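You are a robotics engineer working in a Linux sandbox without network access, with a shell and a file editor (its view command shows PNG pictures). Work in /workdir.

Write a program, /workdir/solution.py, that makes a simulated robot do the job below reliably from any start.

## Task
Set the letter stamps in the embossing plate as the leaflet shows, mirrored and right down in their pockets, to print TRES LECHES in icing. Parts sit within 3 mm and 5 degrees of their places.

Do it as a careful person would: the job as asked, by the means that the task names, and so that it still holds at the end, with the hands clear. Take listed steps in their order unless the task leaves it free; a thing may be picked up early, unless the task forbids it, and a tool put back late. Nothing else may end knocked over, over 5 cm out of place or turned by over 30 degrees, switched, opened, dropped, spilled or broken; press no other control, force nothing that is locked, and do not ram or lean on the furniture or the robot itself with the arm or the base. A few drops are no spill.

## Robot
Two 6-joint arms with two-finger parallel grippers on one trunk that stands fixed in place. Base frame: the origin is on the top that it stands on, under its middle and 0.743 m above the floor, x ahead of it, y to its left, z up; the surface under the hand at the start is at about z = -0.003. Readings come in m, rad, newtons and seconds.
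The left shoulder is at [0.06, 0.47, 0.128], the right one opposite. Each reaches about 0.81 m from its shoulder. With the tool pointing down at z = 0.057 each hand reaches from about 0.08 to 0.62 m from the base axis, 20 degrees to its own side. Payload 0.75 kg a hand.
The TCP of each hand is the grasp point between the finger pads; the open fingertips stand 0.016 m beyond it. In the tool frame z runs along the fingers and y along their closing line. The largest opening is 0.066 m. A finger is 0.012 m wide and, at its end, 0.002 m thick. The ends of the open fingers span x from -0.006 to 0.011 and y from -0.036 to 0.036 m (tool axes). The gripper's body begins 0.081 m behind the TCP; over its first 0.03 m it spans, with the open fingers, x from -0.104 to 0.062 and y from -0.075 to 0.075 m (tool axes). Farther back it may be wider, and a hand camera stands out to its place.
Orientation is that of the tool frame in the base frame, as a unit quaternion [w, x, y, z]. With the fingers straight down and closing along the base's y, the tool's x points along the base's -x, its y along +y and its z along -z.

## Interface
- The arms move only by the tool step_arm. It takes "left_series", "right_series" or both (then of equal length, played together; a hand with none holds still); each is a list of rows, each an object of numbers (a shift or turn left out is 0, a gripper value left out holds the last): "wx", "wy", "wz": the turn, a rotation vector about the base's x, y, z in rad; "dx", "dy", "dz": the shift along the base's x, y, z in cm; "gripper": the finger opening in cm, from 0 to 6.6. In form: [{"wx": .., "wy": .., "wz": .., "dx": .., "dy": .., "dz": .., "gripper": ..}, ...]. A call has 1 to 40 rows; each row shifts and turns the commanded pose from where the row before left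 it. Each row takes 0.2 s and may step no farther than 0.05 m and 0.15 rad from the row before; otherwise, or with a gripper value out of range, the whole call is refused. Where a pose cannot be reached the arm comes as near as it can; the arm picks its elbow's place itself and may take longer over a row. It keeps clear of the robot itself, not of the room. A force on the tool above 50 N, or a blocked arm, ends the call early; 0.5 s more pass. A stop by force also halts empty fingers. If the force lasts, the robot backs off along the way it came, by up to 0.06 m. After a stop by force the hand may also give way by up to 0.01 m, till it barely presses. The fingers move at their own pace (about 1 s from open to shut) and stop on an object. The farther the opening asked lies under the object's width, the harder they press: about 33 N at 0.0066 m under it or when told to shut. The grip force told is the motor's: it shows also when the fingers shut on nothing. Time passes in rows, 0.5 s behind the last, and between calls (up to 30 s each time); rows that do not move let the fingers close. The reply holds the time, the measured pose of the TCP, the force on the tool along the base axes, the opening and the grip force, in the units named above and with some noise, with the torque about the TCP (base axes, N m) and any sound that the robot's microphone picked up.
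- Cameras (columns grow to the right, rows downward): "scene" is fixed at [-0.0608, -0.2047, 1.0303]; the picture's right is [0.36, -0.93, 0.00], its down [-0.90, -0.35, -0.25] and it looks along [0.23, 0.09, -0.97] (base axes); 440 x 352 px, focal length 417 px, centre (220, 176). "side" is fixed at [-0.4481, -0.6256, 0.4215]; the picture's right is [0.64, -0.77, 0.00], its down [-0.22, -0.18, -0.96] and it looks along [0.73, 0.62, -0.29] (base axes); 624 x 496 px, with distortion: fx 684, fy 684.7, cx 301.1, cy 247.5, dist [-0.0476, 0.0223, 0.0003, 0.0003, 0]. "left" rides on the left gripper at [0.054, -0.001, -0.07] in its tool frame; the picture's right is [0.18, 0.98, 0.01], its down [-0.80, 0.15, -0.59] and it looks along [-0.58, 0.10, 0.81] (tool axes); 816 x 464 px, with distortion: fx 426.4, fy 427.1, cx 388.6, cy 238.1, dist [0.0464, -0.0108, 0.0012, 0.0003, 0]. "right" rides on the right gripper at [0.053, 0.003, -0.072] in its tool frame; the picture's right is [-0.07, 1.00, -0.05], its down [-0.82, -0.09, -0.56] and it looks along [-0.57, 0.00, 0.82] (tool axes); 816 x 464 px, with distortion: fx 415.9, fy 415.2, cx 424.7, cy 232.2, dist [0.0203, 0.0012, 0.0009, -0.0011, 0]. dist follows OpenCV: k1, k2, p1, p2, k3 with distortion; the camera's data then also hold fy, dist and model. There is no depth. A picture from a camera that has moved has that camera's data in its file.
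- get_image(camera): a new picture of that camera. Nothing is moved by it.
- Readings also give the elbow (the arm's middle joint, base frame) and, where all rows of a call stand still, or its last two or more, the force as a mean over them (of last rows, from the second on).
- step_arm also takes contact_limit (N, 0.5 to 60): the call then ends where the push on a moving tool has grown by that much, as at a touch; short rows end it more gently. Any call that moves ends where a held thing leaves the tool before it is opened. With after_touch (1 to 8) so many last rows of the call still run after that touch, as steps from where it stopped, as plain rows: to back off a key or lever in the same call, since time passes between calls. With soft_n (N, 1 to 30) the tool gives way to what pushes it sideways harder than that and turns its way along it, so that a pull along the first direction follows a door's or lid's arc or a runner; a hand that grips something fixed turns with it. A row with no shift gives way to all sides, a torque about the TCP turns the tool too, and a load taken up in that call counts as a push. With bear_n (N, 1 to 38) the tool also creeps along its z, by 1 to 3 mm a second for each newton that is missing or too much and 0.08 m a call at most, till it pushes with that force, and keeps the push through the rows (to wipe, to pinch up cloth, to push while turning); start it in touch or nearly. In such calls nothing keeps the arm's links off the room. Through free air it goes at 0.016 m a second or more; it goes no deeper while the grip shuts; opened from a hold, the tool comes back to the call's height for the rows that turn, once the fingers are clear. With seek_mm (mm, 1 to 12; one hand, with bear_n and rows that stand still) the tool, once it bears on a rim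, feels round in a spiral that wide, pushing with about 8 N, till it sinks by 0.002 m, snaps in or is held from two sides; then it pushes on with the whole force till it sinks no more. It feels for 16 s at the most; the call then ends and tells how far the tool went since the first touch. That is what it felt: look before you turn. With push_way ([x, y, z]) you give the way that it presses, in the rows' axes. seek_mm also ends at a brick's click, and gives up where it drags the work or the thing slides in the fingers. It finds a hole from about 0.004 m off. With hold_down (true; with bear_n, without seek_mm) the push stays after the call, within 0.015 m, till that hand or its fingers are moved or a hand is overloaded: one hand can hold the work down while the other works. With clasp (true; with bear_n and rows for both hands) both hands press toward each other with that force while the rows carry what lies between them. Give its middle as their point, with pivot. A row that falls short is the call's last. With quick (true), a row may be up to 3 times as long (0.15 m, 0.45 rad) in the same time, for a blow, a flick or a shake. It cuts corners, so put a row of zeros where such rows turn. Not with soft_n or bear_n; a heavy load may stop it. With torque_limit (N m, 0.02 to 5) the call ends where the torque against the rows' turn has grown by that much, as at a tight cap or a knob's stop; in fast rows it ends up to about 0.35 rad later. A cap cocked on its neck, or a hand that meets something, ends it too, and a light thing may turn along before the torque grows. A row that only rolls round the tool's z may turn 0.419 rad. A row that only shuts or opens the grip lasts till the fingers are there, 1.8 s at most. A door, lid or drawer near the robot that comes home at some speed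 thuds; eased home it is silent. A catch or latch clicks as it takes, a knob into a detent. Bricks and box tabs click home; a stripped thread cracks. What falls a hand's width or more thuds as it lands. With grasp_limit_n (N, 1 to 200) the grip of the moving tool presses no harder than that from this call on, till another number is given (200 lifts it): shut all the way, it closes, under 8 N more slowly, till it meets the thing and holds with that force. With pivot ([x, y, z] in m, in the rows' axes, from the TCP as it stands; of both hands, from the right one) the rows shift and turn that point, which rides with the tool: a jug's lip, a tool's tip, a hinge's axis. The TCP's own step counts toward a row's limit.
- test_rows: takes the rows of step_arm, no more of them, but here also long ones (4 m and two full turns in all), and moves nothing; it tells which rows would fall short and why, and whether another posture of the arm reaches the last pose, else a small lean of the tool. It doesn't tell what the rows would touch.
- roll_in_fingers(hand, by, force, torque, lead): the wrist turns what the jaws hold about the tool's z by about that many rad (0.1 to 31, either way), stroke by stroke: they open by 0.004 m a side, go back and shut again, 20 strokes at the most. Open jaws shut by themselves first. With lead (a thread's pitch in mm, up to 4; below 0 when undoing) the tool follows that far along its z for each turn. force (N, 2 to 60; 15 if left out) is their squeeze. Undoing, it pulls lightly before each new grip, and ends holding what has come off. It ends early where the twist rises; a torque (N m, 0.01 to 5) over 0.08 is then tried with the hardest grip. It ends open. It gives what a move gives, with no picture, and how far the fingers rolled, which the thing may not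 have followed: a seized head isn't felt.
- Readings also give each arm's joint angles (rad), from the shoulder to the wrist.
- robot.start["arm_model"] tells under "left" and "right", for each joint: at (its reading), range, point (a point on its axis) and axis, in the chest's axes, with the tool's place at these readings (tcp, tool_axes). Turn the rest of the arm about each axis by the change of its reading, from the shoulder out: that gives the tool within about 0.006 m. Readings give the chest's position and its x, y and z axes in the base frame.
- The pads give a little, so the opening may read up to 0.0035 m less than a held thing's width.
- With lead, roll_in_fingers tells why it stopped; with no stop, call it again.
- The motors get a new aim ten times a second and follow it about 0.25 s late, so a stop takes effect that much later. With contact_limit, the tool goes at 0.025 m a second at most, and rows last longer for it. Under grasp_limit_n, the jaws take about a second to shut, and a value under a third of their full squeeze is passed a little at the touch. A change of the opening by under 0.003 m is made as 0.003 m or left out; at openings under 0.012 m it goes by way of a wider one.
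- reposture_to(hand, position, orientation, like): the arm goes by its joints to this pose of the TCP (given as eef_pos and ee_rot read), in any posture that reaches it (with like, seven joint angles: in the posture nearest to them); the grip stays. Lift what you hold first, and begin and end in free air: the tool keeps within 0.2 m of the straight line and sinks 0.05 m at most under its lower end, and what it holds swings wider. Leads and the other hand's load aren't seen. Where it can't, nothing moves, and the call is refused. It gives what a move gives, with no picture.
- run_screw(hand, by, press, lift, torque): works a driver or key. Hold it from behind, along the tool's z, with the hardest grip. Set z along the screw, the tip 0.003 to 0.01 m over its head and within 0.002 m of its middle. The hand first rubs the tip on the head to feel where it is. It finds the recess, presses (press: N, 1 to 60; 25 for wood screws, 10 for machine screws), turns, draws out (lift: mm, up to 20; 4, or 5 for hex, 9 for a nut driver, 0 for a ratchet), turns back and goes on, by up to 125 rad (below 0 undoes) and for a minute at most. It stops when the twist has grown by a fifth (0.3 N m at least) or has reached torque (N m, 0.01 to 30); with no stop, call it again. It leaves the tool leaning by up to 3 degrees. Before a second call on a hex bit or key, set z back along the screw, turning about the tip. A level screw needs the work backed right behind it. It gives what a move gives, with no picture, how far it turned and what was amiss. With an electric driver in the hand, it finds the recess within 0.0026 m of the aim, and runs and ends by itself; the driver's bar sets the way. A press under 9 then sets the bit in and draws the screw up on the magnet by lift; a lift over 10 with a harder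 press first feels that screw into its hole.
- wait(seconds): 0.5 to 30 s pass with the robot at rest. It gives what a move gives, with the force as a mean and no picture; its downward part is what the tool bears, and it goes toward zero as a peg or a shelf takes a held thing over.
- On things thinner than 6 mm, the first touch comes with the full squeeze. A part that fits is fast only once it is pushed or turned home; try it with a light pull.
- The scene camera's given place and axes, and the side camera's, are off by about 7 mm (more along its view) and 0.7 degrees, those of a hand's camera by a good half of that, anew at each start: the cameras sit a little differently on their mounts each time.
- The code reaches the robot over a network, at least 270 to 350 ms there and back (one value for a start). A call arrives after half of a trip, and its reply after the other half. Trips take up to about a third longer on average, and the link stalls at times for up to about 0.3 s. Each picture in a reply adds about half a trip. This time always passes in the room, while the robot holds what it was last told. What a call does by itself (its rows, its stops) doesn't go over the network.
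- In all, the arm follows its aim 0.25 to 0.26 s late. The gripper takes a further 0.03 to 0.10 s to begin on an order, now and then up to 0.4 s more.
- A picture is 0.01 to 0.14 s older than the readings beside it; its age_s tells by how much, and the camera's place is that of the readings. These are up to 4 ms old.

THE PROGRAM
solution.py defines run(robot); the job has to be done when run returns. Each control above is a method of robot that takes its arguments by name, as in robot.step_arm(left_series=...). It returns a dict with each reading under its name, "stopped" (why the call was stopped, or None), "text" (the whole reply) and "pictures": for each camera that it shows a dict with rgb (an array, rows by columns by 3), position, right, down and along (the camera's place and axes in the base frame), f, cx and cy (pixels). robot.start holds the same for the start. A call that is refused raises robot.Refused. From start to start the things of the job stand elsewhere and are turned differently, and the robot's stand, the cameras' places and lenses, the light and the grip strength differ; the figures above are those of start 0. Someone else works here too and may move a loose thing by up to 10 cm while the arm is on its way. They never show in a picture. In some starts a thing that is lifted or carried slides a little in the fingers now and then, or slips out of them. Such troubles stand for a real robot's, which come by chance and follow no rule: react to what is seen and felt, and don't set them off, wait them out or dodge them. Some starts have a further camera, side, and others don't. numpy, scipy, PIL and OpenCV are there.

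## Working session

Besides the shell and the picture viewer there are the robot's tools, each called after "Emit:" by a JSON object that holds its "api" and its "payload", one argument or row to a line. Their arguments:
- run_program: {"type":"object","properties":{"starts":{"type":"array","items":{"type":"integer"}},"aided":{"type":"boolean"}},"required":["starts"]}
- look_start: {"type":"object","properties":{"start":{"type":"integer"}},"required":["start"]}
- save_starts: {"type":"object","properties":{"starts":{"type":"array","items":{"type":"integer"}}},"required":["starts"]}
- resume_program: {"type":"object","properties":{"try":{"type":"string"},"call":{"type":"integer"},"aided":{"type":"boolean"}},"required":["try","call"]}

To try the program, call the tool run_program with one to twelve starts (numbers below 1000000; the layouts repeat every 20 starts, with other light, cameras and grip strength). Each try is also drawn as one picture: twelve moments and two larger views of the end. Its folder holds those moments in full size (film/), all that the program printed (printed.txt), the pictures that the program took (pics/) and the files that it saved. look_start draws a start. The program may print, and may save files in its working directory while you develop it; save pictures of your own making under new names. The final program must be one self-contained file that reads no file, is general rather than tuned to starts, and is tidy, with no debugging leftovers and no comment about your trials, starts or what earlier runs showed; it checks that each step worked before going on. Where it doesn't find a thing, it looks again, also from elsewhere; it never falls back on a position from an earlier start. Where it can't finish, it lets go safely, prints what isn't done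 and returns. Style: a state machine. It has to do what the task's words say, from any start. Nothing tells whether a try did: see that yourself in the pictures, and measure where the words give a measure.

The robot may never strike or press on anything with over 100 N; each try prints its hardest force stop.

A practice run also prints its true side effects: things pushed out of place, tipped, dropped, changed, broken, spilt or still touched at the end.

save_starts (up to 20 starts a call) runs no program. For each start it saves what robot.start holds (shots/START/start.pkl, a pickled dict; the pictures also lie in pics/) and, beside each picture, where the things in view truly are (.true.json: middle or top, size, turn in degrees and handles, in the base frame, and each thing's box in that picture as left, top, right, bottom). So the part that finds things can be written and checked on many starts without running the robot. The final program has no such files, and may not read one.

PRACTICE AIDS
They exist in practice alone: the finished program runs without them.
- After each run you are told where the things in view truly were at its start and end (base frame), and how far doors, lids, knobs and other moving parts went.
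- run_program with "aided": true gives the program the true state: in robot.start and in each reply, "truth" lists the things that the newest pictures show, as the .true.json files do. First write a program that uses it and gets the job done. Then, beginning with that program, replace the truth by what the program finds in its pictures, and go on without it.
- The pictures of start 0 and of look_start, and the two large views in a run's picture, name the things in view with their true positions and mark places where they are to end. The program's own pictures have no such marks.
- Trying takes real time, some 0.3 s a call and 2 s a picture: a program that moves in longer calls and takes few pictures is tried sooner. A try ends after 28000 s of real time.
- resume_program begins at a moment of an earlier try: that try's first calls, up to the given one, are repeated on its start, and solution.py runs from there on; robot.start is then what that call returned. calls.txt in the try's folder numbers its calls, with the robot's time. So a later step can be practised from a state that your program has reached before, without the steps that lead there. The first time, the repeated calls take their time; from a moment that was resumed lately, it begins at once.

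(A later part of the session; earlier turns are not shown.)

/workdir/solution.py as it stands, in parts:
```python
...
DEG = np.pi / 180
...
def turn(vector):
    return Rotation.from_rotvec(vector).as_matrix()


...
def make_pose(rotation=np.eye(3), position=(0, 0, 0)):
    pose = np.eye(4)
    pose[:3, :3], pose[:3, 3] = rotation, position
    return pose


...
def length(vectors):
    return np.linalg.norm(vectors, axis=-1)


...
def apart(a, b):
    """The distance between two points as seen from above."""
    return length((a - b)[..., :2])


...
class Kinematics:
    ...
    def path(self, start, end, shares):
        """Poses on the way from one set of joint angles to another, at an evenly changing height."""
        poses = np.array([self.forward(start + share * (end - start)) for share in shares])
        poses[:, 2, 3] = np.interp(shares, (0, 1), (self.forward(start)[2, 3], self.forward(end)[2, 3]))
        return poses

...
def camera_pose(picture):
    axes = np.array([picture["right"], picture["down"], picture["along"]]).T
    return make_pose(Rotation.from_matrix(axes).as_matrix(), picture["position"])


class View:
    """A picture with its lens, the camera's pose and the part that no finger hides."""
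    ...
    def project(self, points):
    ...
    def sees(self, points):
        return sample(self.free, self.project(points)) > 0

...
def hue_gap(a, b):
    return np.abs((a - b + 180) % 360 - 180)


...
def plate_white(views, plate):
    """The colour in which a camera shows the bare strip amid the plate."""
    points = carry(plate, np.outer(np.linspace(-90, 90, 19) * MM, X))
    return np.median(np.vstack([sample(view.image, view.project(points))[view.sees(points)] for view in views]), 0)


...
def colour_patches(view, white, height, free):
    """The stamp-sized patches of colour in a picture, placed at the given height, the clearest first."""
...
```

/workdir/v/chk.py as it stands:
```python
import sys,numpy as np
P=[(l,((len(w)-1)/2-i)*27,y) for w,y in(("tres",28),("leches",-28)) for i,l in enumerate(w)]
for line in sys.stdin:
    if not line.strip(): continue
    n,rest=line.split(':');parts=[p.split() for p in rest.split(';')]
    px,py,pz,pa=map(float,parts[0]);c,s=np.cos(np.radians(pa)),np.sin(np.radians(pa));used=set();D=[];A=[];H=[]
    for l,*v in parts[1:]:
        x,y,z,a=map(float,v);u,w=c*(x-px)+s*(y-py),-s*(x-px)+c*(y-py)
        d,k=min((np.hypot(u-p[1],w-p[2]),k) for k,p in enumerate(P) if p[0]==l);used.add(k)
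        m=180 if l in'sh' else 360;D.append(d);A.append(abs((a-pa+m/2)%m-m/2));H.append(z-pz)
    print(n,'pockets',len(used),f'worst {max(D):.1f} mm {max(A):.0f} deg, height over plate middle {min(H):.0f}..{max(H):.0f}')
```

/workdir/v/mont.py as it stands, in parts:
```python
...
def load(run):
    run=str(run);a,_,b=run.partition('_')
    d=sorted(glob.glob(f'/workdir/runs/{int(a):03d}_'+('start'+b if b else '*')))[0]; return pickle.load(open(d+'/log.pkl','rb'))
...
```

View /workdir/v/s85.png

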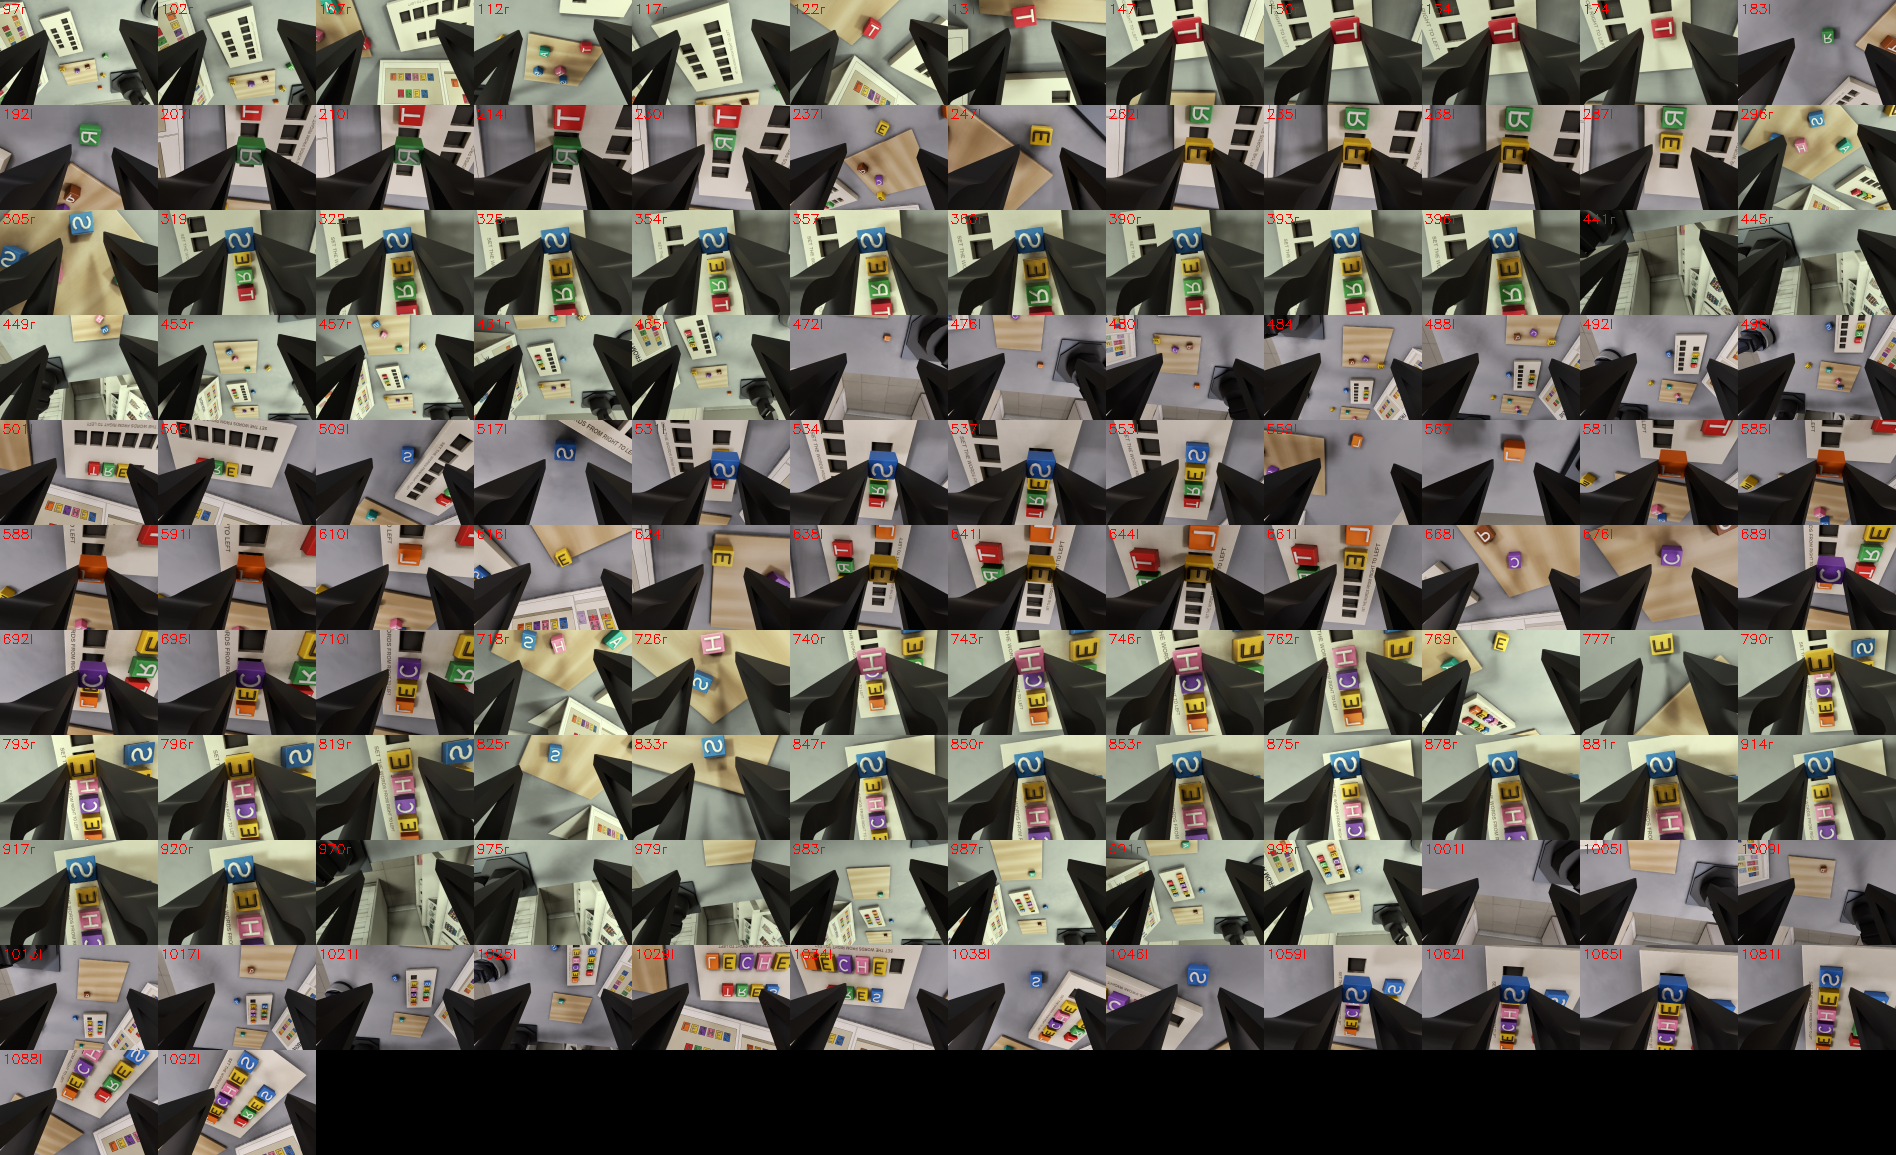

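View /workdir/v/s81.png

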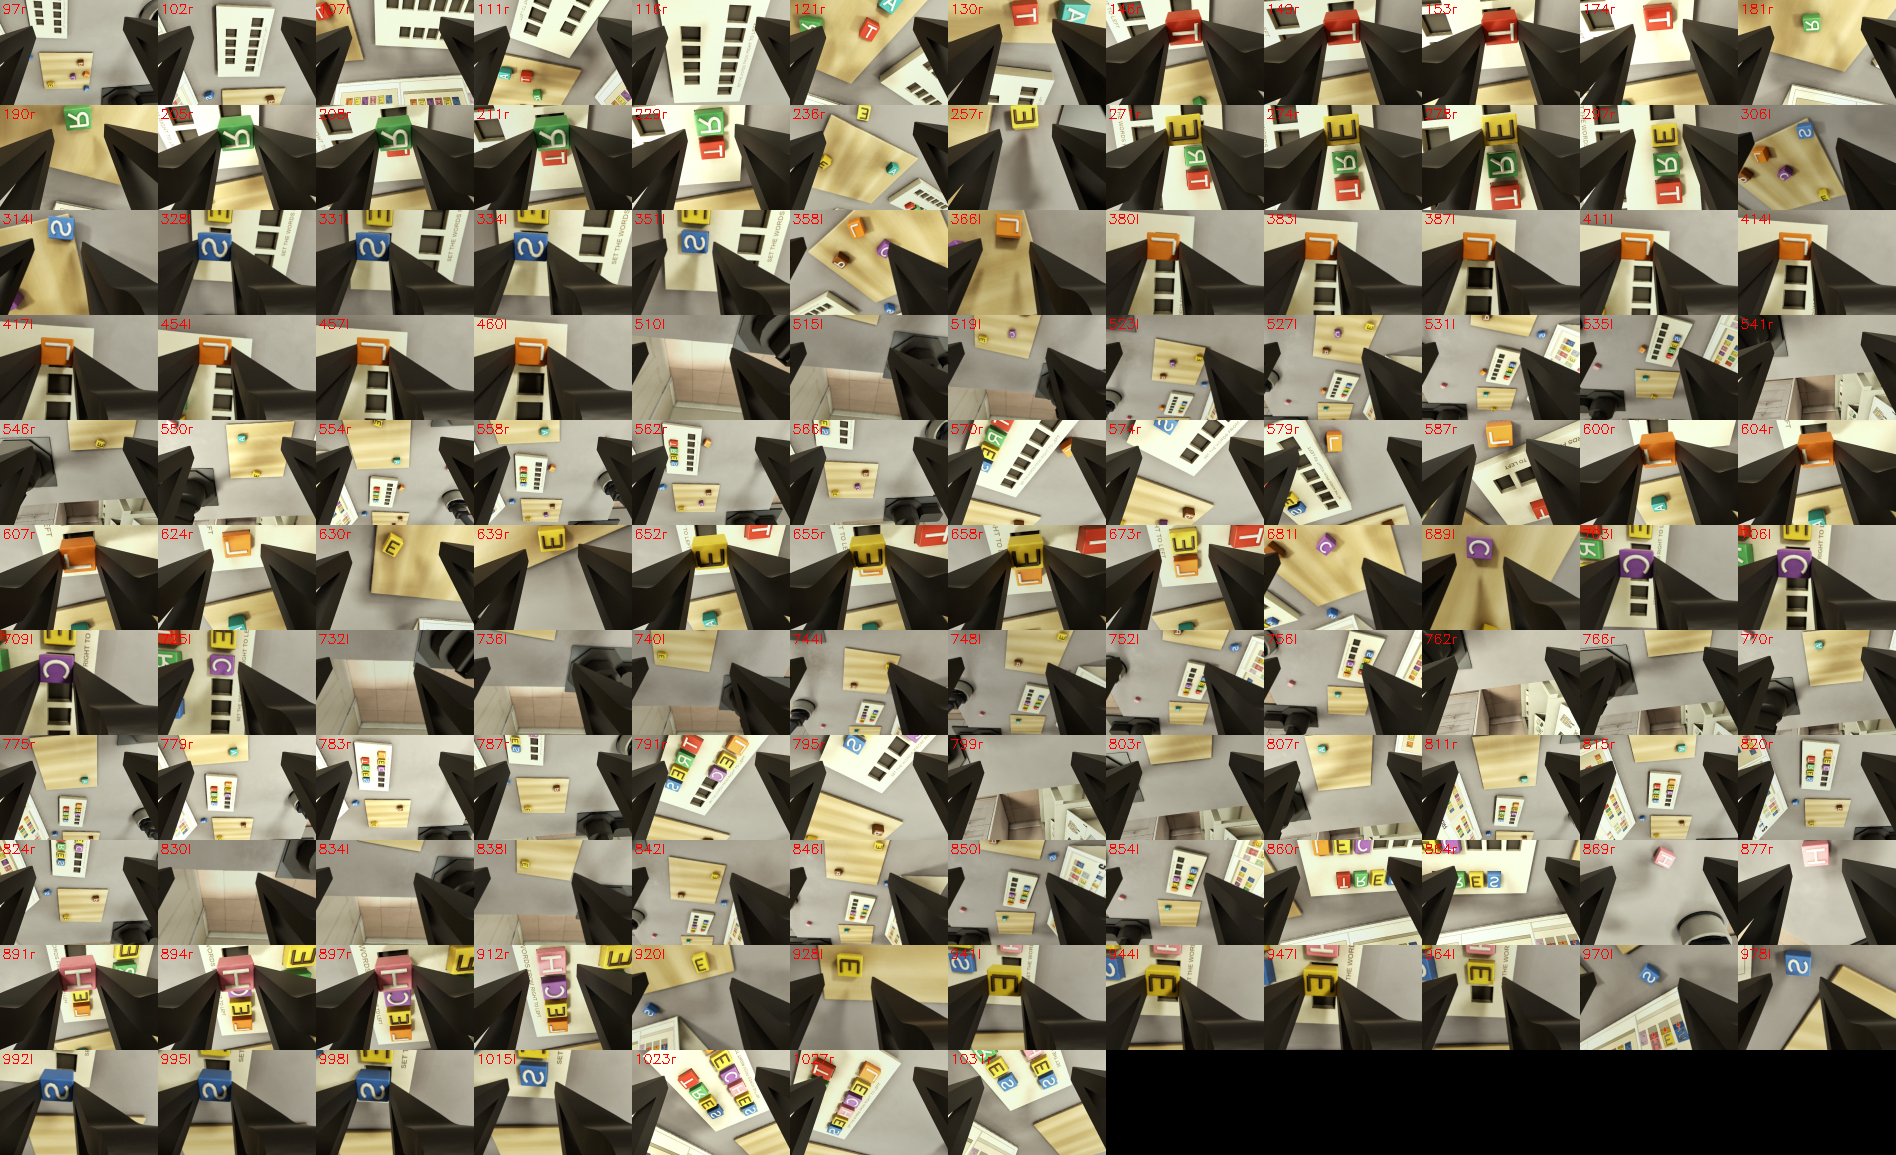

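View /workdir/v/s90.png

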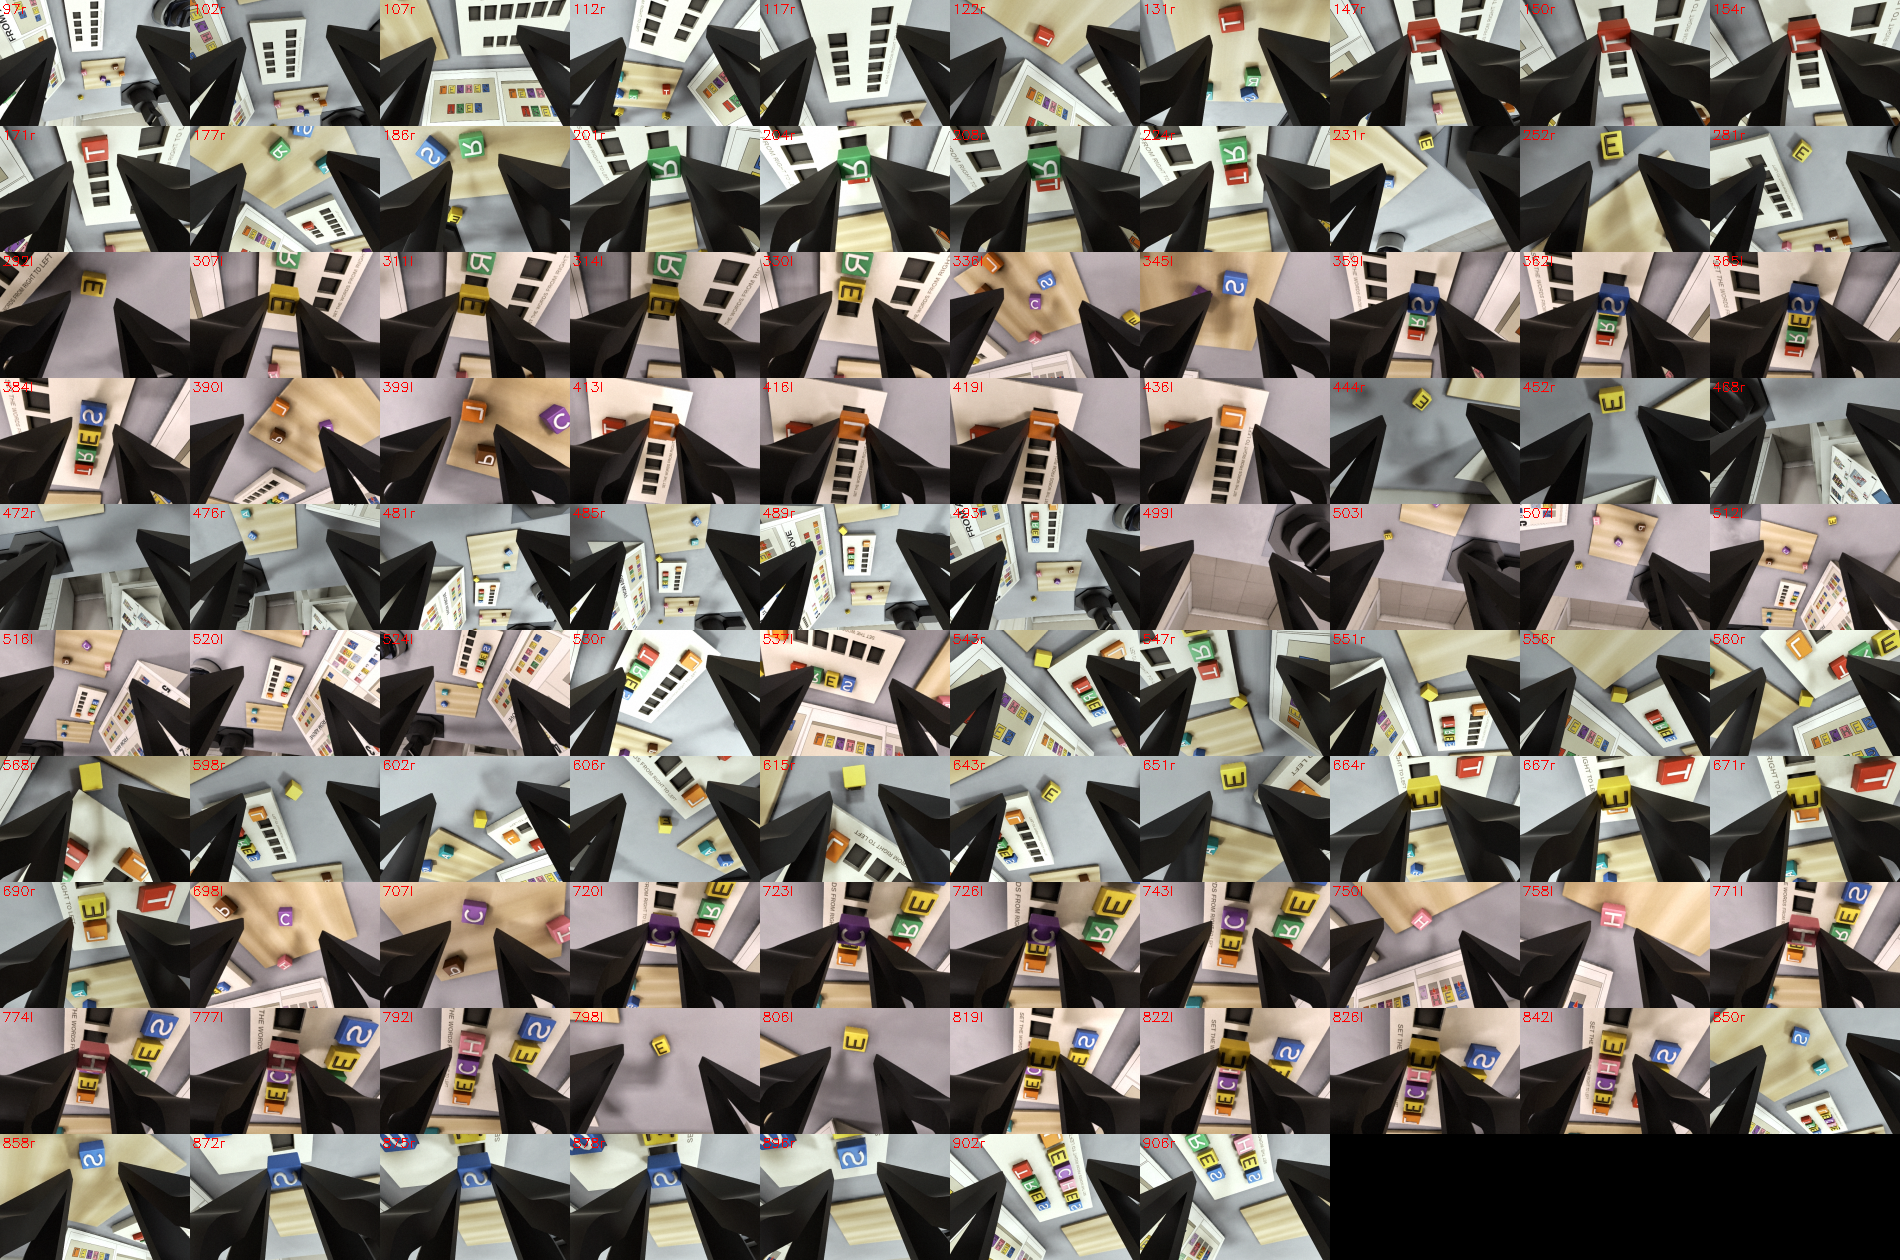

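```bash
cd /workdir
cat > v/t16.py <<'EOF'
import sys,glob,json,os
exec(open('/workdir/solution.py').read())
def view(f):
    j=json.load(open(f[:-4]+'.json'));j['rgb']=cv2.imread(f)[:,:,::-1].copy();return View(j,camera_pose(j))
d='/workdir/runs/015_start81/pics/'
F=sorted((int(os.path.basename(f).split('_')[0]),f) for f in glob.glob(d+'*.png') if 'left' in f or 'right' in f)
plate=make_pose(turn(-98*DEG*Z),(.355,-.052,.016));H=np.array([.065,-.193,.012])
W={h:plate_white([view(f) for n,f in F if h in f and 10<n<118],plate) for h in('left','right')};print(W)
for n,f in F:
    if not (n<118 or 505<n<570 or 730<n<880): continue
    h='left' if 'left' in f else 'right';v=view(f)
    if not v.sees(H[None])[0] or length(v.eye-H)>.62: continue
    P=[p for p in colour_patches(v,W[h],.012,v.free) if apart(p.centre,H)<.06]
    u=v.project(H).round().astype(int);w=v.image[max(u[1]-60,0):u[1]+60,max(u[0]-60,0):u[0]+60]/W[h]
    hsv=cv2.cvtColor(w.astype(np.float32),cv2.COLOR_RGB2HSV);m=(hue_gap(hsv[...,0],345)<25)&(hsv[...,1]*hsv[...,2]>.07)
    print(n,h,f'dist {length(v.eye-H):.2f}',[(p.letter,round(float(p.merit),2)) for p in P],m.sum(),np.round(np.percentile(hsv[m],[25,50,75],axis=0).T,2).tolist() if m.any() else '')
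EOF
OMP_NUM_THREADS=1 python3 v/t16.py
```

```text
{'left': array([220.31427, 219.80647, 188.13708], dtype=float32), 'right': array([241.90112, 249.51865, 223.96637], dtype=float32)}
40 left dist 0.57 [('T', 0.51)] 405 [[334.61, 352.12, 354.18], [0.18, 0.33, 0.5], [0.49, 0.6, 0.8]]
45 left dist 0.54 [] 0 
78 right dist 0.45 [('T', 0.32)] 1017 [[333.08, 351.25, 356.28], [0.13, 0.34, 0.45], [0.56, 0.66, 0.92]]
83 right dist 0.55 [('T', 0.45)] 456 [[328.06, 347.1, 358.35], [0.14, 0.28, 0.5], [0.49, 0.59, 0.84]]
88 right dist 0.48 [] 0 
92 right dist 0.44 [('H', 0.36)] 1040 [[329.67, 337.04, 351.44], [0.13, 0.17, 0.33], [0.58, 0.95, 1.01]]
535 left dist 0.58 [('T', 0.53)] 424 [[338.91, 351.91, 353.96], [0.19, 0.37, 0.51], [0.52, 0.61, 0.77]]
550 right dist 0.45 [('T', 0.27)] 858 [[329.76, 352.34, 356.03], [0.13, 0.32, 0.44], [0.62, 0.74, 0.96]]
554 right dist 0.54 [] 162 [[329.27, 348.09, 357.73], [0.15, 0.28, 0.44], [0.49, 0.62, 0.77]]
558 right dist 0.48 [] 43 [[2.96, 354.79, 356.15], [0.13, 0.2, 0.3], [0.45, 0.59, 0.71]]
756 left dist 0.58 [('T', 0.52)] 422 [[332.8, 350.5, 354.05], [0.17, 0.31, 0.49], [0.56, 0.68, 0.88]]
770 right dist 0.45 [('T', 0.3)] 958 [[331.68, 349.79, 356.1], [0.12, 0.29, 0.43], [0.58, 0.69, 0.93]]
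775 right dist 0.55 [] 0 
779 right dist 0.48 [] 0 
807 right dist 0.49 [('T', 0.41)] 1274 [[335.92, 353.15, 356.69], [0.13, 0.31, 0.47], [0.6, 0.71, 0.98]]
811 right dist 0.58 [] 7 [[168.44, 346.14, 349.21], [0.19, 0.22, 0.25], [0.29, 0.34, 0.42]]
815 right dist 0.52 [('T', 0.47)] 752 [[328.4, 343.17, 357.71], [0.13, 0.24, 0.5], [0.52, 0.64, 0.93]]
869 right dist 0.18 [('H', 0.39)] 4721 [[329.99, 340.41, 351.51], [0.13, 0.18, 0.33], [0.73, 0.96, 1.02]]
877 right dist 0.12 [('H', 0.34)] 6656 [[325.44, 338.66, 344.19], [0.11, 0.17, 0.21], [0.97, 1.04, 1.04]]
```

Emit:
{"api": "run_program", "payload": {
  "starts": [80,86,87,88,93,94,96,97]
}}

```text
start 80: the program ran to its end; ended at 1417 s after 785 calls; force stops 0; side effects: none; picture: runs/016_start80/film.png
truly, at the start (base frame, m): embossing plate middle [0.223, 0.034, 0.007], turned -87.0 degrees; letter t stamp middle [0.24, 0.236, 0.015], turned 53.0 degrees; letter r stamp middle [0.249, -0.244, 0.016], turned 23.0 degrees; letter e stamp middle [0.19, -0.393, 0.007], turned -49.0 degrees; letter s stamp middle [0.14, 0.311, 0.016], turned -60.0 degrees; letter l stamp middle [0.21, 0.38, 0.015], turned -97.0 degrees; letter e stamp middle [0.318, -0.324, 0.009], turned 80.0 degrees; letter c stamp middle [0.272, 0.208, 0.016], turned 127.0 degrees; letter h stamp middle [0.14, -0.229, 0.015], turned -91.0 degrees; letter e stamp middle [0.227, 0.333, 0.015], turned -66.0 degrees; letter s stamp middle [0.304, -0.167, 0.016], turned -3.0 degrees; embosser leaflet middle [0.47, -0.034, 0.139], turned -98.0 degrees; letter a stamp middle [0.145, -0.167, 0.016], turned 85.0 degrees; letter p stamp middle [0.165, 0.228, 0.016], turned -91.0 degrees; letter board middle [0.196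, -0.233, 0.001], turned -95.0 degrees; stamp board middle [0.231, 0.28, 0.001], turned -99.0 degrees
truly, at the end (base frame, m): embossing plate middle [0.223, 0.034, 0.007], turned -87.0 degrees; letter t stamp middle [0.253, -0.006, 0.019], turned -87.0 degrees; letter r stamp middle [0.251, 0.022, 0.019], turned -87.0 degrees; letter e stamp middle [0.193, 0.073, 0.019], turned -87.0 degrees; letter s stamp middle [0.249, 0.075, 0.019], turned 93.0 degrees; letter l stamp middle [0.198, -0.035, 0.019], turned -87.0 degrees; letter e stamp middle [0.197, -0.008, 0.019], turned -88.0 degrees; letter c stamp middle [0.195, 0.019, 0.019], turned -87.0 degrees; letter h stamp middle [0.194, 0.046, 0.019], turned 93.0 degrees; letter e stamp middle [0.25, 0.048, 0.019], turned -87.0 degrees; letter s stamp middle [0.192, 0.1, 0.019], turned 93.0 degrees; stamp board middle [0.231, 0.28, 0.001], turned -99.0 degrees; letter board middle [0.196, -0.233, 0.001], turned -95.0 degrees; letter p stamp middle [0.165, 0.228, 0.016], turned -91.0 degrees; letter a stamp middle [0.145, -0.167, 0.016], turned 85.0 degrees
All stamps of TRES LECHES are set.

start 86: the program ran to its end; ended at 1162 s after 656 calls; force stops 0; side effects: none; picture: runs/016_start86/film.png
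truly, at the start (base frame, m): embossing plate middle [0.291, 0.016, 0.003], turned -87.0 degrees; letter t stamp middle [0.426, -0.146, 0.007], turned -157.0 degrees; letter r stamp middle [0.131, 0.14, 0.004], turned 89.0 degrees; letter e stamp middle [0.209, -0.277, 0.008], turned -129.0 degrees; letter s stamp middle [0.363, 0.209, 0.012], turned -29.0 degrees; letter l stamp middle [0.282, 0.45, 0.003], turned -87.0 degrees; letter e stamp middle [0.367, -0.326, 0.012], turned 122.0 degrees; letter c stamp middle [0.334, 0.234, 0.012], turned 137.0 degrees; letter h stamp middle [0.238, -0.174, 0.012], turned 5.0 degrees; letter e stamp middle [0.337, 0.347, 0.008], turned -36.0 degrees; letter s stamp middle [0.298, -0.247, 0.012], turned 137.0 degrees; letter board middle [0.316, -0.237, -0.002], turned -94.0 degrees; letter a stamp middle [0.269, -0.178, 0.012], turned 86.0 degrees; letter p stamp middle [0.241, 0.197, 0.012], turned -87.0 degrees; embosser leaflet middle [0.571, 0.032, 0.117], turned -98.0 degrees; stamp board middle [0.297, 0.247, -0.002], turned -95.0 degrees
truly, at the end (base frame, m): embossing plate middle [0.291, 0.015, 0.003], turned -86.0 degrees; letter t stamp middle [0.321, -0.024, 0.015], turned -86.0 degrees; letter r stamp middle [0.319, 0.003, 0.016], turned -86.0 degrees; letter e stamp middle [0.266, -0.028, 0.015], turned -86.0 degrees; letter s stamp middle [0.316, 0.057, 0.016], turned -86.0 degrees; letter l stamp middle [0.267, -0.055, 0.015], turned -86.0 degrees; letter e stamp middle [0.259, 0.053, 0.015], turned -86.0 degrees; letter c stamp middle [0.264, -0.001, 0.016], turned -86.0 degrees; letter h stamp middle [0.262, 0.026, 0.015], turned -86.0 degrees; letter e stamp middle [0.318, 0.03, 0.015], turned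 -86.0 degrees; letter s stamp middle [0.257, 0.08, 0.016], turned 94.0 degrees; stamp board middle [0.297, 0.247, -0.002], turned -95.0 degrees; letter board middle [0.317, -0.236, -0.002], turned -94.0 degrees; letter p stamp middle [0.24, 0.196, 0.012], turned -87.0 degrees; letter a stamp middle [0.269, -0.178, 0.012], turned 86.0 degrees
All stamps of TRES LECHES are set.

start 87: the program ran to its end; ended at 1183 s after 708 calls; force stops 0; side effects: none; picture: runs/016_start87/film.png
truly, at the start (base frame, m): embossing plate middle [0.241, 0.048, 0.001], turned -94.0 degrees; letter t stamp middle [0.223, -0.153, 0.009], turned -94.0 degrees; letter r stamp middle [0.206, 0.268, 0.01], turned -54.0 degrees; letter e stamp middle [0.1, -0.34, 0.001], turned 5.0 degrees; letter s stamp middle [0.343, 0.239, 0.006], turned -146.0 degrees; letter l stamp middle [0.101, 0.276, 0.001], turned 68.0 degrees; letter e stamp middle [0.277, -0.373, 0.001], turned 178.0 degrees; letter c stamp middle [0.286, 0.268, 0.01], turned 51.0 degrees; letter h stamp middle [0.088, -0.165, 0.009], turned 145.0 degrees; letter e stamp middle [0.227, 0.39, 0.001], turned 177.0 degrees; letter s stamp middle [0.195, -0.218, 0.01], turned 50.0 degrees; letter a stamp middle [0.131, -0.147, 0.01], turned 81.0 degrees; letter board middle [0.175, -0.215, -0.005], turned -99.0 degrees; embosser leaflet middle [0.492, -0.036, 0.121], turned -90.0 degrees; letter p stamp middle [0.177, 0.214, 0.01], turned -86.0 degrees; stamp board middle [0.236, 0.27, -0.005], turned -94.0 degrees
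truly, at the end (base frame, m): embossing plate middle [0.24, 0.048, 0.001], turned -95.0 degrees; letter t stamp middle [0.265, 0.005, 0.013], turned -95.0 degrees; letter r stamp middle [0.267, 0.032, 0.013], turned -94.0 degrees; letter e stamp middle [0.21, 0.009, 0.013], turned -95.0 degrees; letter s stamp middle [0.271, 0.086, 0.013], turned -95.0 degrees; letter l stamp middle [0.207, -0.017, 0.013], turned -94.0 degrees; letter e stamp middle [0.216, 0.091, 0.013], turned -95.0 degrees; letter c stamp middle [0.212, 0.036, 0.013], turned -95.0 degrees; letter h stamp middle [0.213, 0.063, 0.013], turned 85.0 degrees; letter e stamp middle [0.27, 0.059, 0.013], turned -95.0 degrees; letter s stamp middle [0.218, 0.118, 0.013], turned 85.0 degrees; stamp board middle [0.235, 0.271, -0.005], turned -94.0 degrees; letter p stamp middle [0.177, 0.214, 0.01], turned -86.0 degrees; letter board middle [0.175, -0.215, -0.005], turned -99.0 degrees; letter a stamp middle [0.131, -0.147, 0.01], turned 81.0 degrees
All stamps of TRES LECHES are set.

start 88: the program ran to its end; ended at 1512 s after 884 calls; force stops 0; side effects: none; picture: runs/016_start88/film.png
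truly, at the start (base frame, m): embossing plate middle [0.356, -0.049, 0.009], turned -89.0 degrees; letter t stamp middle [0.351, -0.286, 0.017], turned -127.0 degrees; letter r stamp middle [0.221, 0.231, 0.017], turned 177.0 degrees; letter e stamp middle [0.303, -0.377, 0.017], turned 107.0 degrees; letter s stamp middle [0.417, 0.212, 0.017], turned 38.0 degrees; letter l stamp middle [0.393, -0.326, 0.017], turned -87.0 degrees; letter e stamp middle [0.28, 0.288, 0.017], turned -59.0 degrees; letter c stamp middle [0.324, -0.236, 0.017], turned 59.0 degrees; letter h stamp middle [0.207, -0.328, 0.013], turned 153.0 degrees; letter e stamp middle [0.323, 0.263, 0.017], turned -156.0 degrees; letter s stamp middle [0.308, 0.337, 0.017], turned 69.0 degrees; embosser leaflet middle [0.597, -0.061, 0.133], turned -99.0 degrees; letter a stamp middle [0.25, -0.236, 0.017], turned 99.0 degrees; stamp board middle [0.319, 0.26, 0.003], turned -89.0 degrees; letter p stamp middle [0.263, 0.197, 0.017], turned -81.0 degrees; letter board middle [0.316, -0.288, 0.003], turned -81.0 degrees
truly, at the end (base frame, m): embossing plate middle [0.353, -0.052, 0.009], turned -87.0 degrees; letter t stamp middle [0.383, -0.091, 0.021], turned -87.0 degrees; letter r stamp middle [0.381, -0.065, 0.021], turned -87.0 degrees; letter e stamp middle [0.38, -0.037, 0.021], turned -87.0 degrees; letter s stamp middle [0.379, -0.011, 0.021], turned -87.0 degrees; letter l stamp middle [0.328, -0.121, 0.021], turned -87.0 degrees; letter e stamp middle [0.327, -0.094, 0.021], turned -87.0 degrees; letter c stamp middle [0.325, -0.067, 0.021], turned -87.0 degrees; letter h stamp middle [0.324, -0.04, 0.021], turned 93.0 degrees; letter e stamp middle [0.323, -0.014, 0.021],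 turned -87.0 degrees; letter s stamp middle [0.321, 0.013, 0.021], turned -87.0 degrees; letter board middle [0.316, -0.288, 0.003], turned -81.0 degrees; letter a stamp middle [0.25, -0.236, 0.017], turned 99.0 degrees; stamp board middle [0.319, 0.26, 0.003], turned -89.0 degrees; letter p stamp middle [0.263, 0.197, 0.017], turned -81.0 degrees
All stamps of TRES LECHES are set.

start 93: the program ran to its end; ended at 1061 s after 627 calls; force stops 0; side effects: none; picture: runs/016_start93/film.png
truly, at the start (base frame, m): embossing plate middle [0.316, -0.01, 0.007], turned -79.0 degrees; letter t stamp middle [0.407, -0.243, 0.015], turned -141.0 degrees; letter r stamp middle [0.03, 0.117, 0.007], turned 69.0 degrees; letter e stamp middle [0.335, -0.263, 0.015], turned -20.0 degrees; letter s stamp middle [0.329, 0.183, 0.015], turned -5.0 degrees; letter l stamp middle [0.178, 0.365, 0.007], turned -174.0 degrees; letter e stamp middle [0.431, -0.342, 0.007], turned -107.0 degrees; letter c stamp middle [0.343, 0.229, 0.015], turned 105.0 degrees; letter h stamp middle [0.259, -0.252, 0.015], turned 20.0 degrees; letter e stamp middle [0.42, 0.37, 0.007], turned 20.0 degrees; letter s stamp middle [0.24, -0.333, 0.015], turned 165.0 degrees; letter p stamp middle [0.245, 0.176, 0.015], turned -81.0 degrees; embosser leaflet middle [0.569, -0.002, 0.125], turned -89.0 degrees; stamp board middle [0.296, 0.235, 0.001], turned -89.0 degrees; letter a stamp middle [0.283, -0.215, 0.015], turned 76.0 degrees; letter board middle [0.321, -0.283, 0.001], turned -104.0 degrees
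truly, at the end (base frame, m): embossing plate middle [0.317, -0.011, 0.007], turned -79.0 degrees; letter t stamp middle [0.352, -0.045, 0.019], turned -79.0 degrees; letter r stamp middle [0.347, -0.018, 0.019], turned -78.0 degrees; letter e stamp middle [0.297, -0.056, 0.019], turned -79.0 degrees; letter s stamp middle [0.336, 0.034, 0.019], turned 102.0 degrees; letter l stamp middle [0.303, -0.082, 0.019], turned -79.0 degrees; letter e stamp middle [0.281, 0.024, 0.019], turned -79.0 degrees; letter c stamp middle [0.292, -0.029, 0.019], turned -78.0 degrees; letter h stamp middle [0.287, -0.003, 0.019], turned 101.0 degrees; letter e stamp middle [0.342, 0.008, 0.019], turned -79.0 degrees; letter s stamp middle [0.276, 0.05, 0.019], turned 101.0 degrees; letter board middle [0.321, -0.283, 0.001], turned -104.0 degrees; stamp board middle [0.296, 0.235, 0.001], turned -89.0 degrees; letter a stamp middle [0.283, -0.215, 0.015], turned 76.0 degrees; letter p stamp middle [0.245, 0.176, 0.015], turned -81.0 degrees
All stamps of TRES LECHES are set.

start 94: the program ran to its end; ended at 1181 s after 680 calls; force stops 0; side effects: none; picture: runs/016_start94/film.png
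truly, at the start (base frame, m): embossing plate middle [0.369, -0.049, 0.003], turned -95.0 degrees; letter t stamp middle [0.375, -0.21, 0.011], turned -74.0 degrees; letter r stamp middle [0.263, 0.248, 0.003], turned 153.0 degrees; letter e stamp middle [0.236, -0.357, 0.011], turned 106.0 degrees; letter s stamp middle [0.31, -0.237, 0.012], turned -60.0 degrees; letter l stamp middle [0.442, 0.411, 0.003], turned 11.0 degrees; letter e stamp middle [0.383, -0.431, 0.003], turned -140.0 degrees; letter c stamp middle [0.217, -0.239, 0.012], turned -18.0 degrees; letter h stamp middle [0.433, 0.19, 0.011], turned 148.0 degrees; letter e stamp middle [0.472, 0.285, 0.011], turned 106.0 degrees; letter s stamp middle [0.391, 0.264, 0.012], turned -137.0 degrees; letter p stamp middle [0.319, 0.172, 0.012], turned -93.0 degrees; stamp board middle [0.386, 0.223, -0.003], turned -101.0 degrees; letter a stamp middle [0.245, -0.206, 0.012], turned 83.0 degrees; letter board middle [0.294, -0.275, -0.003], turned -97.0 degrees; embosser leaflet middle [0.652, -0.09, 0.118], turned -94.0 degrees
truly, at the end (base frame, m): embossing plate middle [0.369, -0.05, 0.003], turned -95.0 degrees; letter t stamp middle [0.393, -0.093, 0.015], turned -95.0 degrees; letter r stamp middle [0.396, -0.066, 0.015], turned -95.0 degrees; letter e stamp middle [0.398, -0.038, 0.015], turned -95.0 degrees; letter s stamp middle [0.4, -0.012, 0.015], turned -95.0 degrees; letter l stamp middle [0.335, -0.115, 0.015], turned -95.0 degrees; letter e stamp middle [0.337, -0.088, 0.015], turned -95.0 degrees; letter c stamp middle [0.34, -0.061, 0.015], turned -94.0 degrees; letter h stamp middle [0.342, -0.034, 0.015], turned -95.0 degrees; letter e stamp middle [0.344, -0.007, 0.015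], turned -94.0 degrees; letter s stamp middle [0.346, 0.02, 0.015], turned -95.0 degrees; letter board middle [0.294, -0.275, -0.003], turned -97.0 degrees; letter a stamp middle [0.245, -0.206, 0.012], turned 83.0 degrees; stamp board middle [0.386, 0.223, -0.003], turned -101.0 degrees; letter p stamp middle [0.319, 0.172, 0.012], turned -93.0 degrees
All stamps of TRES LECHES are set.

start 96: the program ran to its end; ended at 1329 s after 722 calls; force stops 0; side effects: none; picture: runs/016_start96/film.png
truly, at the start (base frame, m): embossing plate middle [0.343, -0.087, 0.001], turned -89.0 degrees; letter t stamp middle [0.319, -0.333, 0.01], turned -81.0 degrees; letter r stamp middle [0.258, 0.187, 0.01], turned -132.0 degrees; letter e stamp middle [0.245, -0.346, 0.01], turned 159.0 degrees; letter s stamp middle [0.445, 0.162, 0.01], turned -132.0 degrees; letter l stamp middle [0.168, 0.318, 0.002], turned 127.0 degrees; letter e stamp middle [0.372, -0.361, 0.01], turned 78.0 degrees; letter c stamp middle [0.302, -0.406, 0.01], turned -110.0 degrees; letter h stamp middle [0.344, 0.205, 0.01], turned 160.0 degrees; letter e stamp middle [0.315, 0.295, 0.01], turned 52.0 degrees; letter s stamp middle [0.406, -0.291, 0.01], turned 8.0 degrees; letter p stamp middle [0.286, 0.133, 0.01], turned -87.0 degrees; stamp board middle [0.347, 0.19, -0.004], turned -95.0 degrees; letter a stamp middle [0.25, -0.268, 0.01], turned 91.0 degrees; letter board middle [0.308, -0.328, -0.004], turned -89.0 degrees; embosser leaflet middle [0.583, -0.128, 0.117], turned -91.0 degrees
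truly, at the end (base frame, m): embossing plate middle [0.34, -0.083, 0.001], turned -89.0 degrees; letter t stamp middle [0.369, -0.123, 0.014], turned -89.0 degrees; letter r stamp middle [0.368, -0.096, 0.014], turned -89.0 degrees; letter e stamp middle [0.368, -0.069, 0.014], turned -89.0 degrees; letter s stamp middle [0.31, -0.016, 0.014], turned -89.0 degrees; letter l stamp middle [0.313, -0.151, 0.014], turned -89.0 degrees; letter e stamp middle [0.313, -0.124, 0.014], turned -89.0 degrees; letter c stamp middle [0.312, -0.097, 0.014], turned -89.0 degrees; letter h stamp middle [0.312, -0.07, 0.014], turned -89.0 degrees; letter e stamp middle [0.311, -0.043, 0.014], turned -89.0 degrees; letter s stamp middle [0.367, -0.042, 0.014], turned 91.0 degrees; letter board middle [0.308, -0.328, -0.004], turned -89.0 degrees; letter a stamp middle [0.25, -0.268, 0.01], turned 91.0 degrees; stamp board middle [0.347, 0.19, -0.004], turned -95.0 degrees; letter p stamp middle [0.286, 0.133, 0.01], turned -87.0 degrees
All stamps of TRES LECHES are set.

start 97: the program ran to its end; ended at 1273 s after 754 calls; force stops 0; side effects: none; picture: runs/016_start97/film.png
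truly, at the start (base frame, m): embossing plate middle [0.28, -0.079, 0.001], turned -89.0 degrees; letter t stamp middle [0.321, 0.125, 0.01], turned 71.0 degrees; letter r stamp middle [0.23, -0.387, 0.011], turned -61.0 degrees; letter e stamp middle [0.313, -0.314, 0.01], turned 90.0 degrees; letter s stamp middle [0.372, -0.216, 0.011], turned 145.0 degrees; letter l stamp middle [0.222, 0.329, 0.002], turned -14.0 degrees; letter e stamp middle [0.239, -0.456, 0.002], turned 63.0 degrees; letter c stamp middle [0.278, 0.212, 0.011], turned -78.0 degrees; letter h stamp middle [0.221, -0.333, 0.01], turned -86.0 degrees; letter e stamp middle [0.095, 0.181, 0.002], turned -68.0 degrees; letter s stamp middle [0.161, 0.209, 0.011], turned -34.0 degrees; stamp board middle [0.246, 0.202, -0.004], turned -84.0 degrees; letter board middle [0.285, -0.306, -0.004], turned -86.0 degrees; letter a stamp middle [0.227, -0.251, 0.01], turned 94.0 degrees; letter p stamp middle [0.198, 0.137, 0.011], turned -76.0 degrees
truly, at the end (base frame, m): embossing plate middle [0.281, -0.078, 0.001], turned -89.0 degrees; letter t stamp middle [0.31, -0.118, 0.014], turned -89.0 degrees; letter r stamp middle [0.31, -0.091, 0.014], turned -89.0 degrees; letter e stamp middle [0.255, -0.119, 0.014], turned -89.0 degrees; letter s stamp middle [0.309, -0.037, 0.014], turned 91.0 degrees; letter l stamp middle [0.255, -0.146, 0.014], turned -89.0 degrees; letter e stamp middle [0.309, -0.064, 0.014], turned -88.0 degrees; letter c stamp middle [0.254, -0.093, 0.014], turned -89.0 degrees; letter h stamp middle [0.253, -0.066, 0.014], turned -88.0 degrees; letter e stamp middle [0.252, -0.038, 0.014], turned -89.0 degrees; letter s stamp middle [0.252, -0.011, 0.014], turned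 91.0 degrees; letter board middle [0.285, -0.306, -0.004], turned -86.0 degrees; letter a stamp middle [0.227, -0.251, 0.01], turned 94.0 degrees; stamp board middle [0.246, 0.202, -0.004], turned -84.0 degrees; letter p stamp middle [0.198, 0.137, 0.011], turned -76.0 degrees
All stamps of TRES LECHES are set.
```

```bash
cd /workdir && python3 v/chk.py <<'EOF'
80: 223 34 7 -87;t 253 -6 19 -87;r 251 22 19 -87;e 193 73 19 -87;s 249 75 19 93;l 198 -35 19 -87;e 197 -8 19 -88;c 195 19 19 -87;h 194 46 19 93;e 250 48 19 -87;s 192 100 19 93
86: 291 15 3 -86;t 321 -24 15 -86;r 319 3 16 -86;e 266 -28 15 -86;s 316 57 16 -86;l 267 -55 15 -86;e 259 53 15 -86;c 264 -1 16 -86;h 262 26 15 -86;e 318 30 15 -86;s 257 80 16 94
87: 240 48 1 -95;t 265 5 13 -95;r 267 32 13 -94;e 210 9 13 -95;s 271 86 13 -95;l 207 -17 13 -94;e 216 91 13 -95;c 212 36 13 -95;h 213 63 13 85;e 270 59 13 -95;s 218 118 13 85
88: 353 -52 9 -87;t 383 -91 21 -87;r 381 -65 21 -87;e 380 -37 21 -87;s 379 -11 21 -87;l 328 -121 21 -87;e 327 -94 21 -87;c 325 -67 21 -87;h 324 -40 21 93;e 323 -14 21 -87;s 321 13 21 -87
93: 317 -11 7 -79;t 352 -45 19 -79;r 347 -18 19 -78;e 297 -56 19 -79;s 336 34 19 102;l 303 -82 19 -79;e 281 24 19 -79;c 292 -29 19 -78;h 287 -3 19 101;e 342 8 19 -79;s 276 50 19 101
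94: 369 -50 3 -95;t 393 -93 15 -95;r 396 -66 15 -95;e 398 -38 15 -95;s 400 -12 15 -95;l 335 -115 15 -95;e 337 -88 15 -95;c 340 -61 15 -94;h 342 -34 15 -95;e 344 -7 15 -94;s 346 20 15 -95
96: 340 -83 1 -89;t 369 -123 14 -89;r 368 -96 14 -89;e 368 -69 14 -89;s 310 -16 14 -89;l 313 -151 14 -89;e 313 -124 14 -89;c 312 -97 14 -89;h 312 -70 14 -89;e 311 -43 14 -89;s 367 -42 14 91
97: 281 -78 1 -89;t 310 -118 14 -89;r 310 -91 14 -89;e 255 -119 14 -89;s 309 -37 14 91;l 255 -146 14 -89;e 309 -64 14 -88;c 254 -93 14 -89;h 253 -66 14 -88;e 252 -38 14 -89;s 252 -11 14 91
EOF
cat > v/resurvey.py <<'EOF'
import glob,json,os,cv2,numpy as np
rows=[]
for d in sorted(glob.glob('/workdir/runs/01[56]_*')):
    F=sorted((int(os.path.basename(f).split('_')[0]),f) for f in glob.glob(d+'/pics/*.png') if 'left' in f or 'right' in f)
    hi=[json.load(open(f[:-4]+'.json'))['position'][2]>.34 for _,f in F]
    S=[i for i in range(1,len(F)-4) if F[i][0]>115 and all(hi[i:i+4]) and not hi[i-1]];n=d.split('start')[-1]
    print(n,len(F),[F[i][0] for i in S],end=' | ')
    if n in('81','85','90'): continue
    for i in S:
        e=i
        while hi[e]: e+=1
        T=[]
        for k in (i-3,i-2,i-1,e,e+1,e+2,e+3):
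            im=cv2.resize(cv2.imread(F[k][1]),(264,150),interpolation=cv2.INTER_AREA);cv2.putText(im,f'{n}:{F[k][0]}',(2,14),0,.5,(0,0,255),1);T.append(im)
        rows.append(np.hstack(T))
cv2.imwrite('/workdir/v/resurvey.png',np.vstack(rows))
EOF
python3 v/resurvey.py; echo; md5sum solution.py runs/016_start97/solution.py runs/015_start81/solution.py
```

```text
80 pockets 10 worst 1.0 mm 1 deg, height over plate middle 12..12
86 pockets 10 worst 1.4 mm 0 deg, height over plate middle 12..13
87 pockets 10 worst 1.8 mm 1 deg, height over plate middle 12..12
88 pockets 10 worst 1.2 mm 0 deg, height over plate middle 12..12
93 pockets 10 worst 1.0 mm 1 deg, height over plate middle 12..12
94 pockets 10 worst 1.0 mm 1 deg, height over plate middle 12..12
96 pockets 10 worst 0.8 mm 0 deg, height over plate middle 13..13
97 pockets 10 worst 1.3 mm 1 deg, height over plate middle 13..13
81 148 [510, 732, 799] | 82 93 [] | 83 111 [709] | 84 123 [278] | 85 143 [441, 970] | 89 90 [] | 90 118 [468] | 91 95 [] | 92 95 [] | 95 88 [] | 98 92 [] | 99 93 [] | 80 102 [] | 86 93 [] | 87 94 [] | 88 123 [687] | 93 90 [] | 94 94 [] | 96 100 [] | 97 108 [423] | 
0b5977c974a43d98a9476f22d528928f  solution.py
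0b5977c974a43d98a9476f22d528928f  runs/016_start97/solution.py
0b5977c974a43d98a9476f22d528928f  runs/015_start81/solution.py
```

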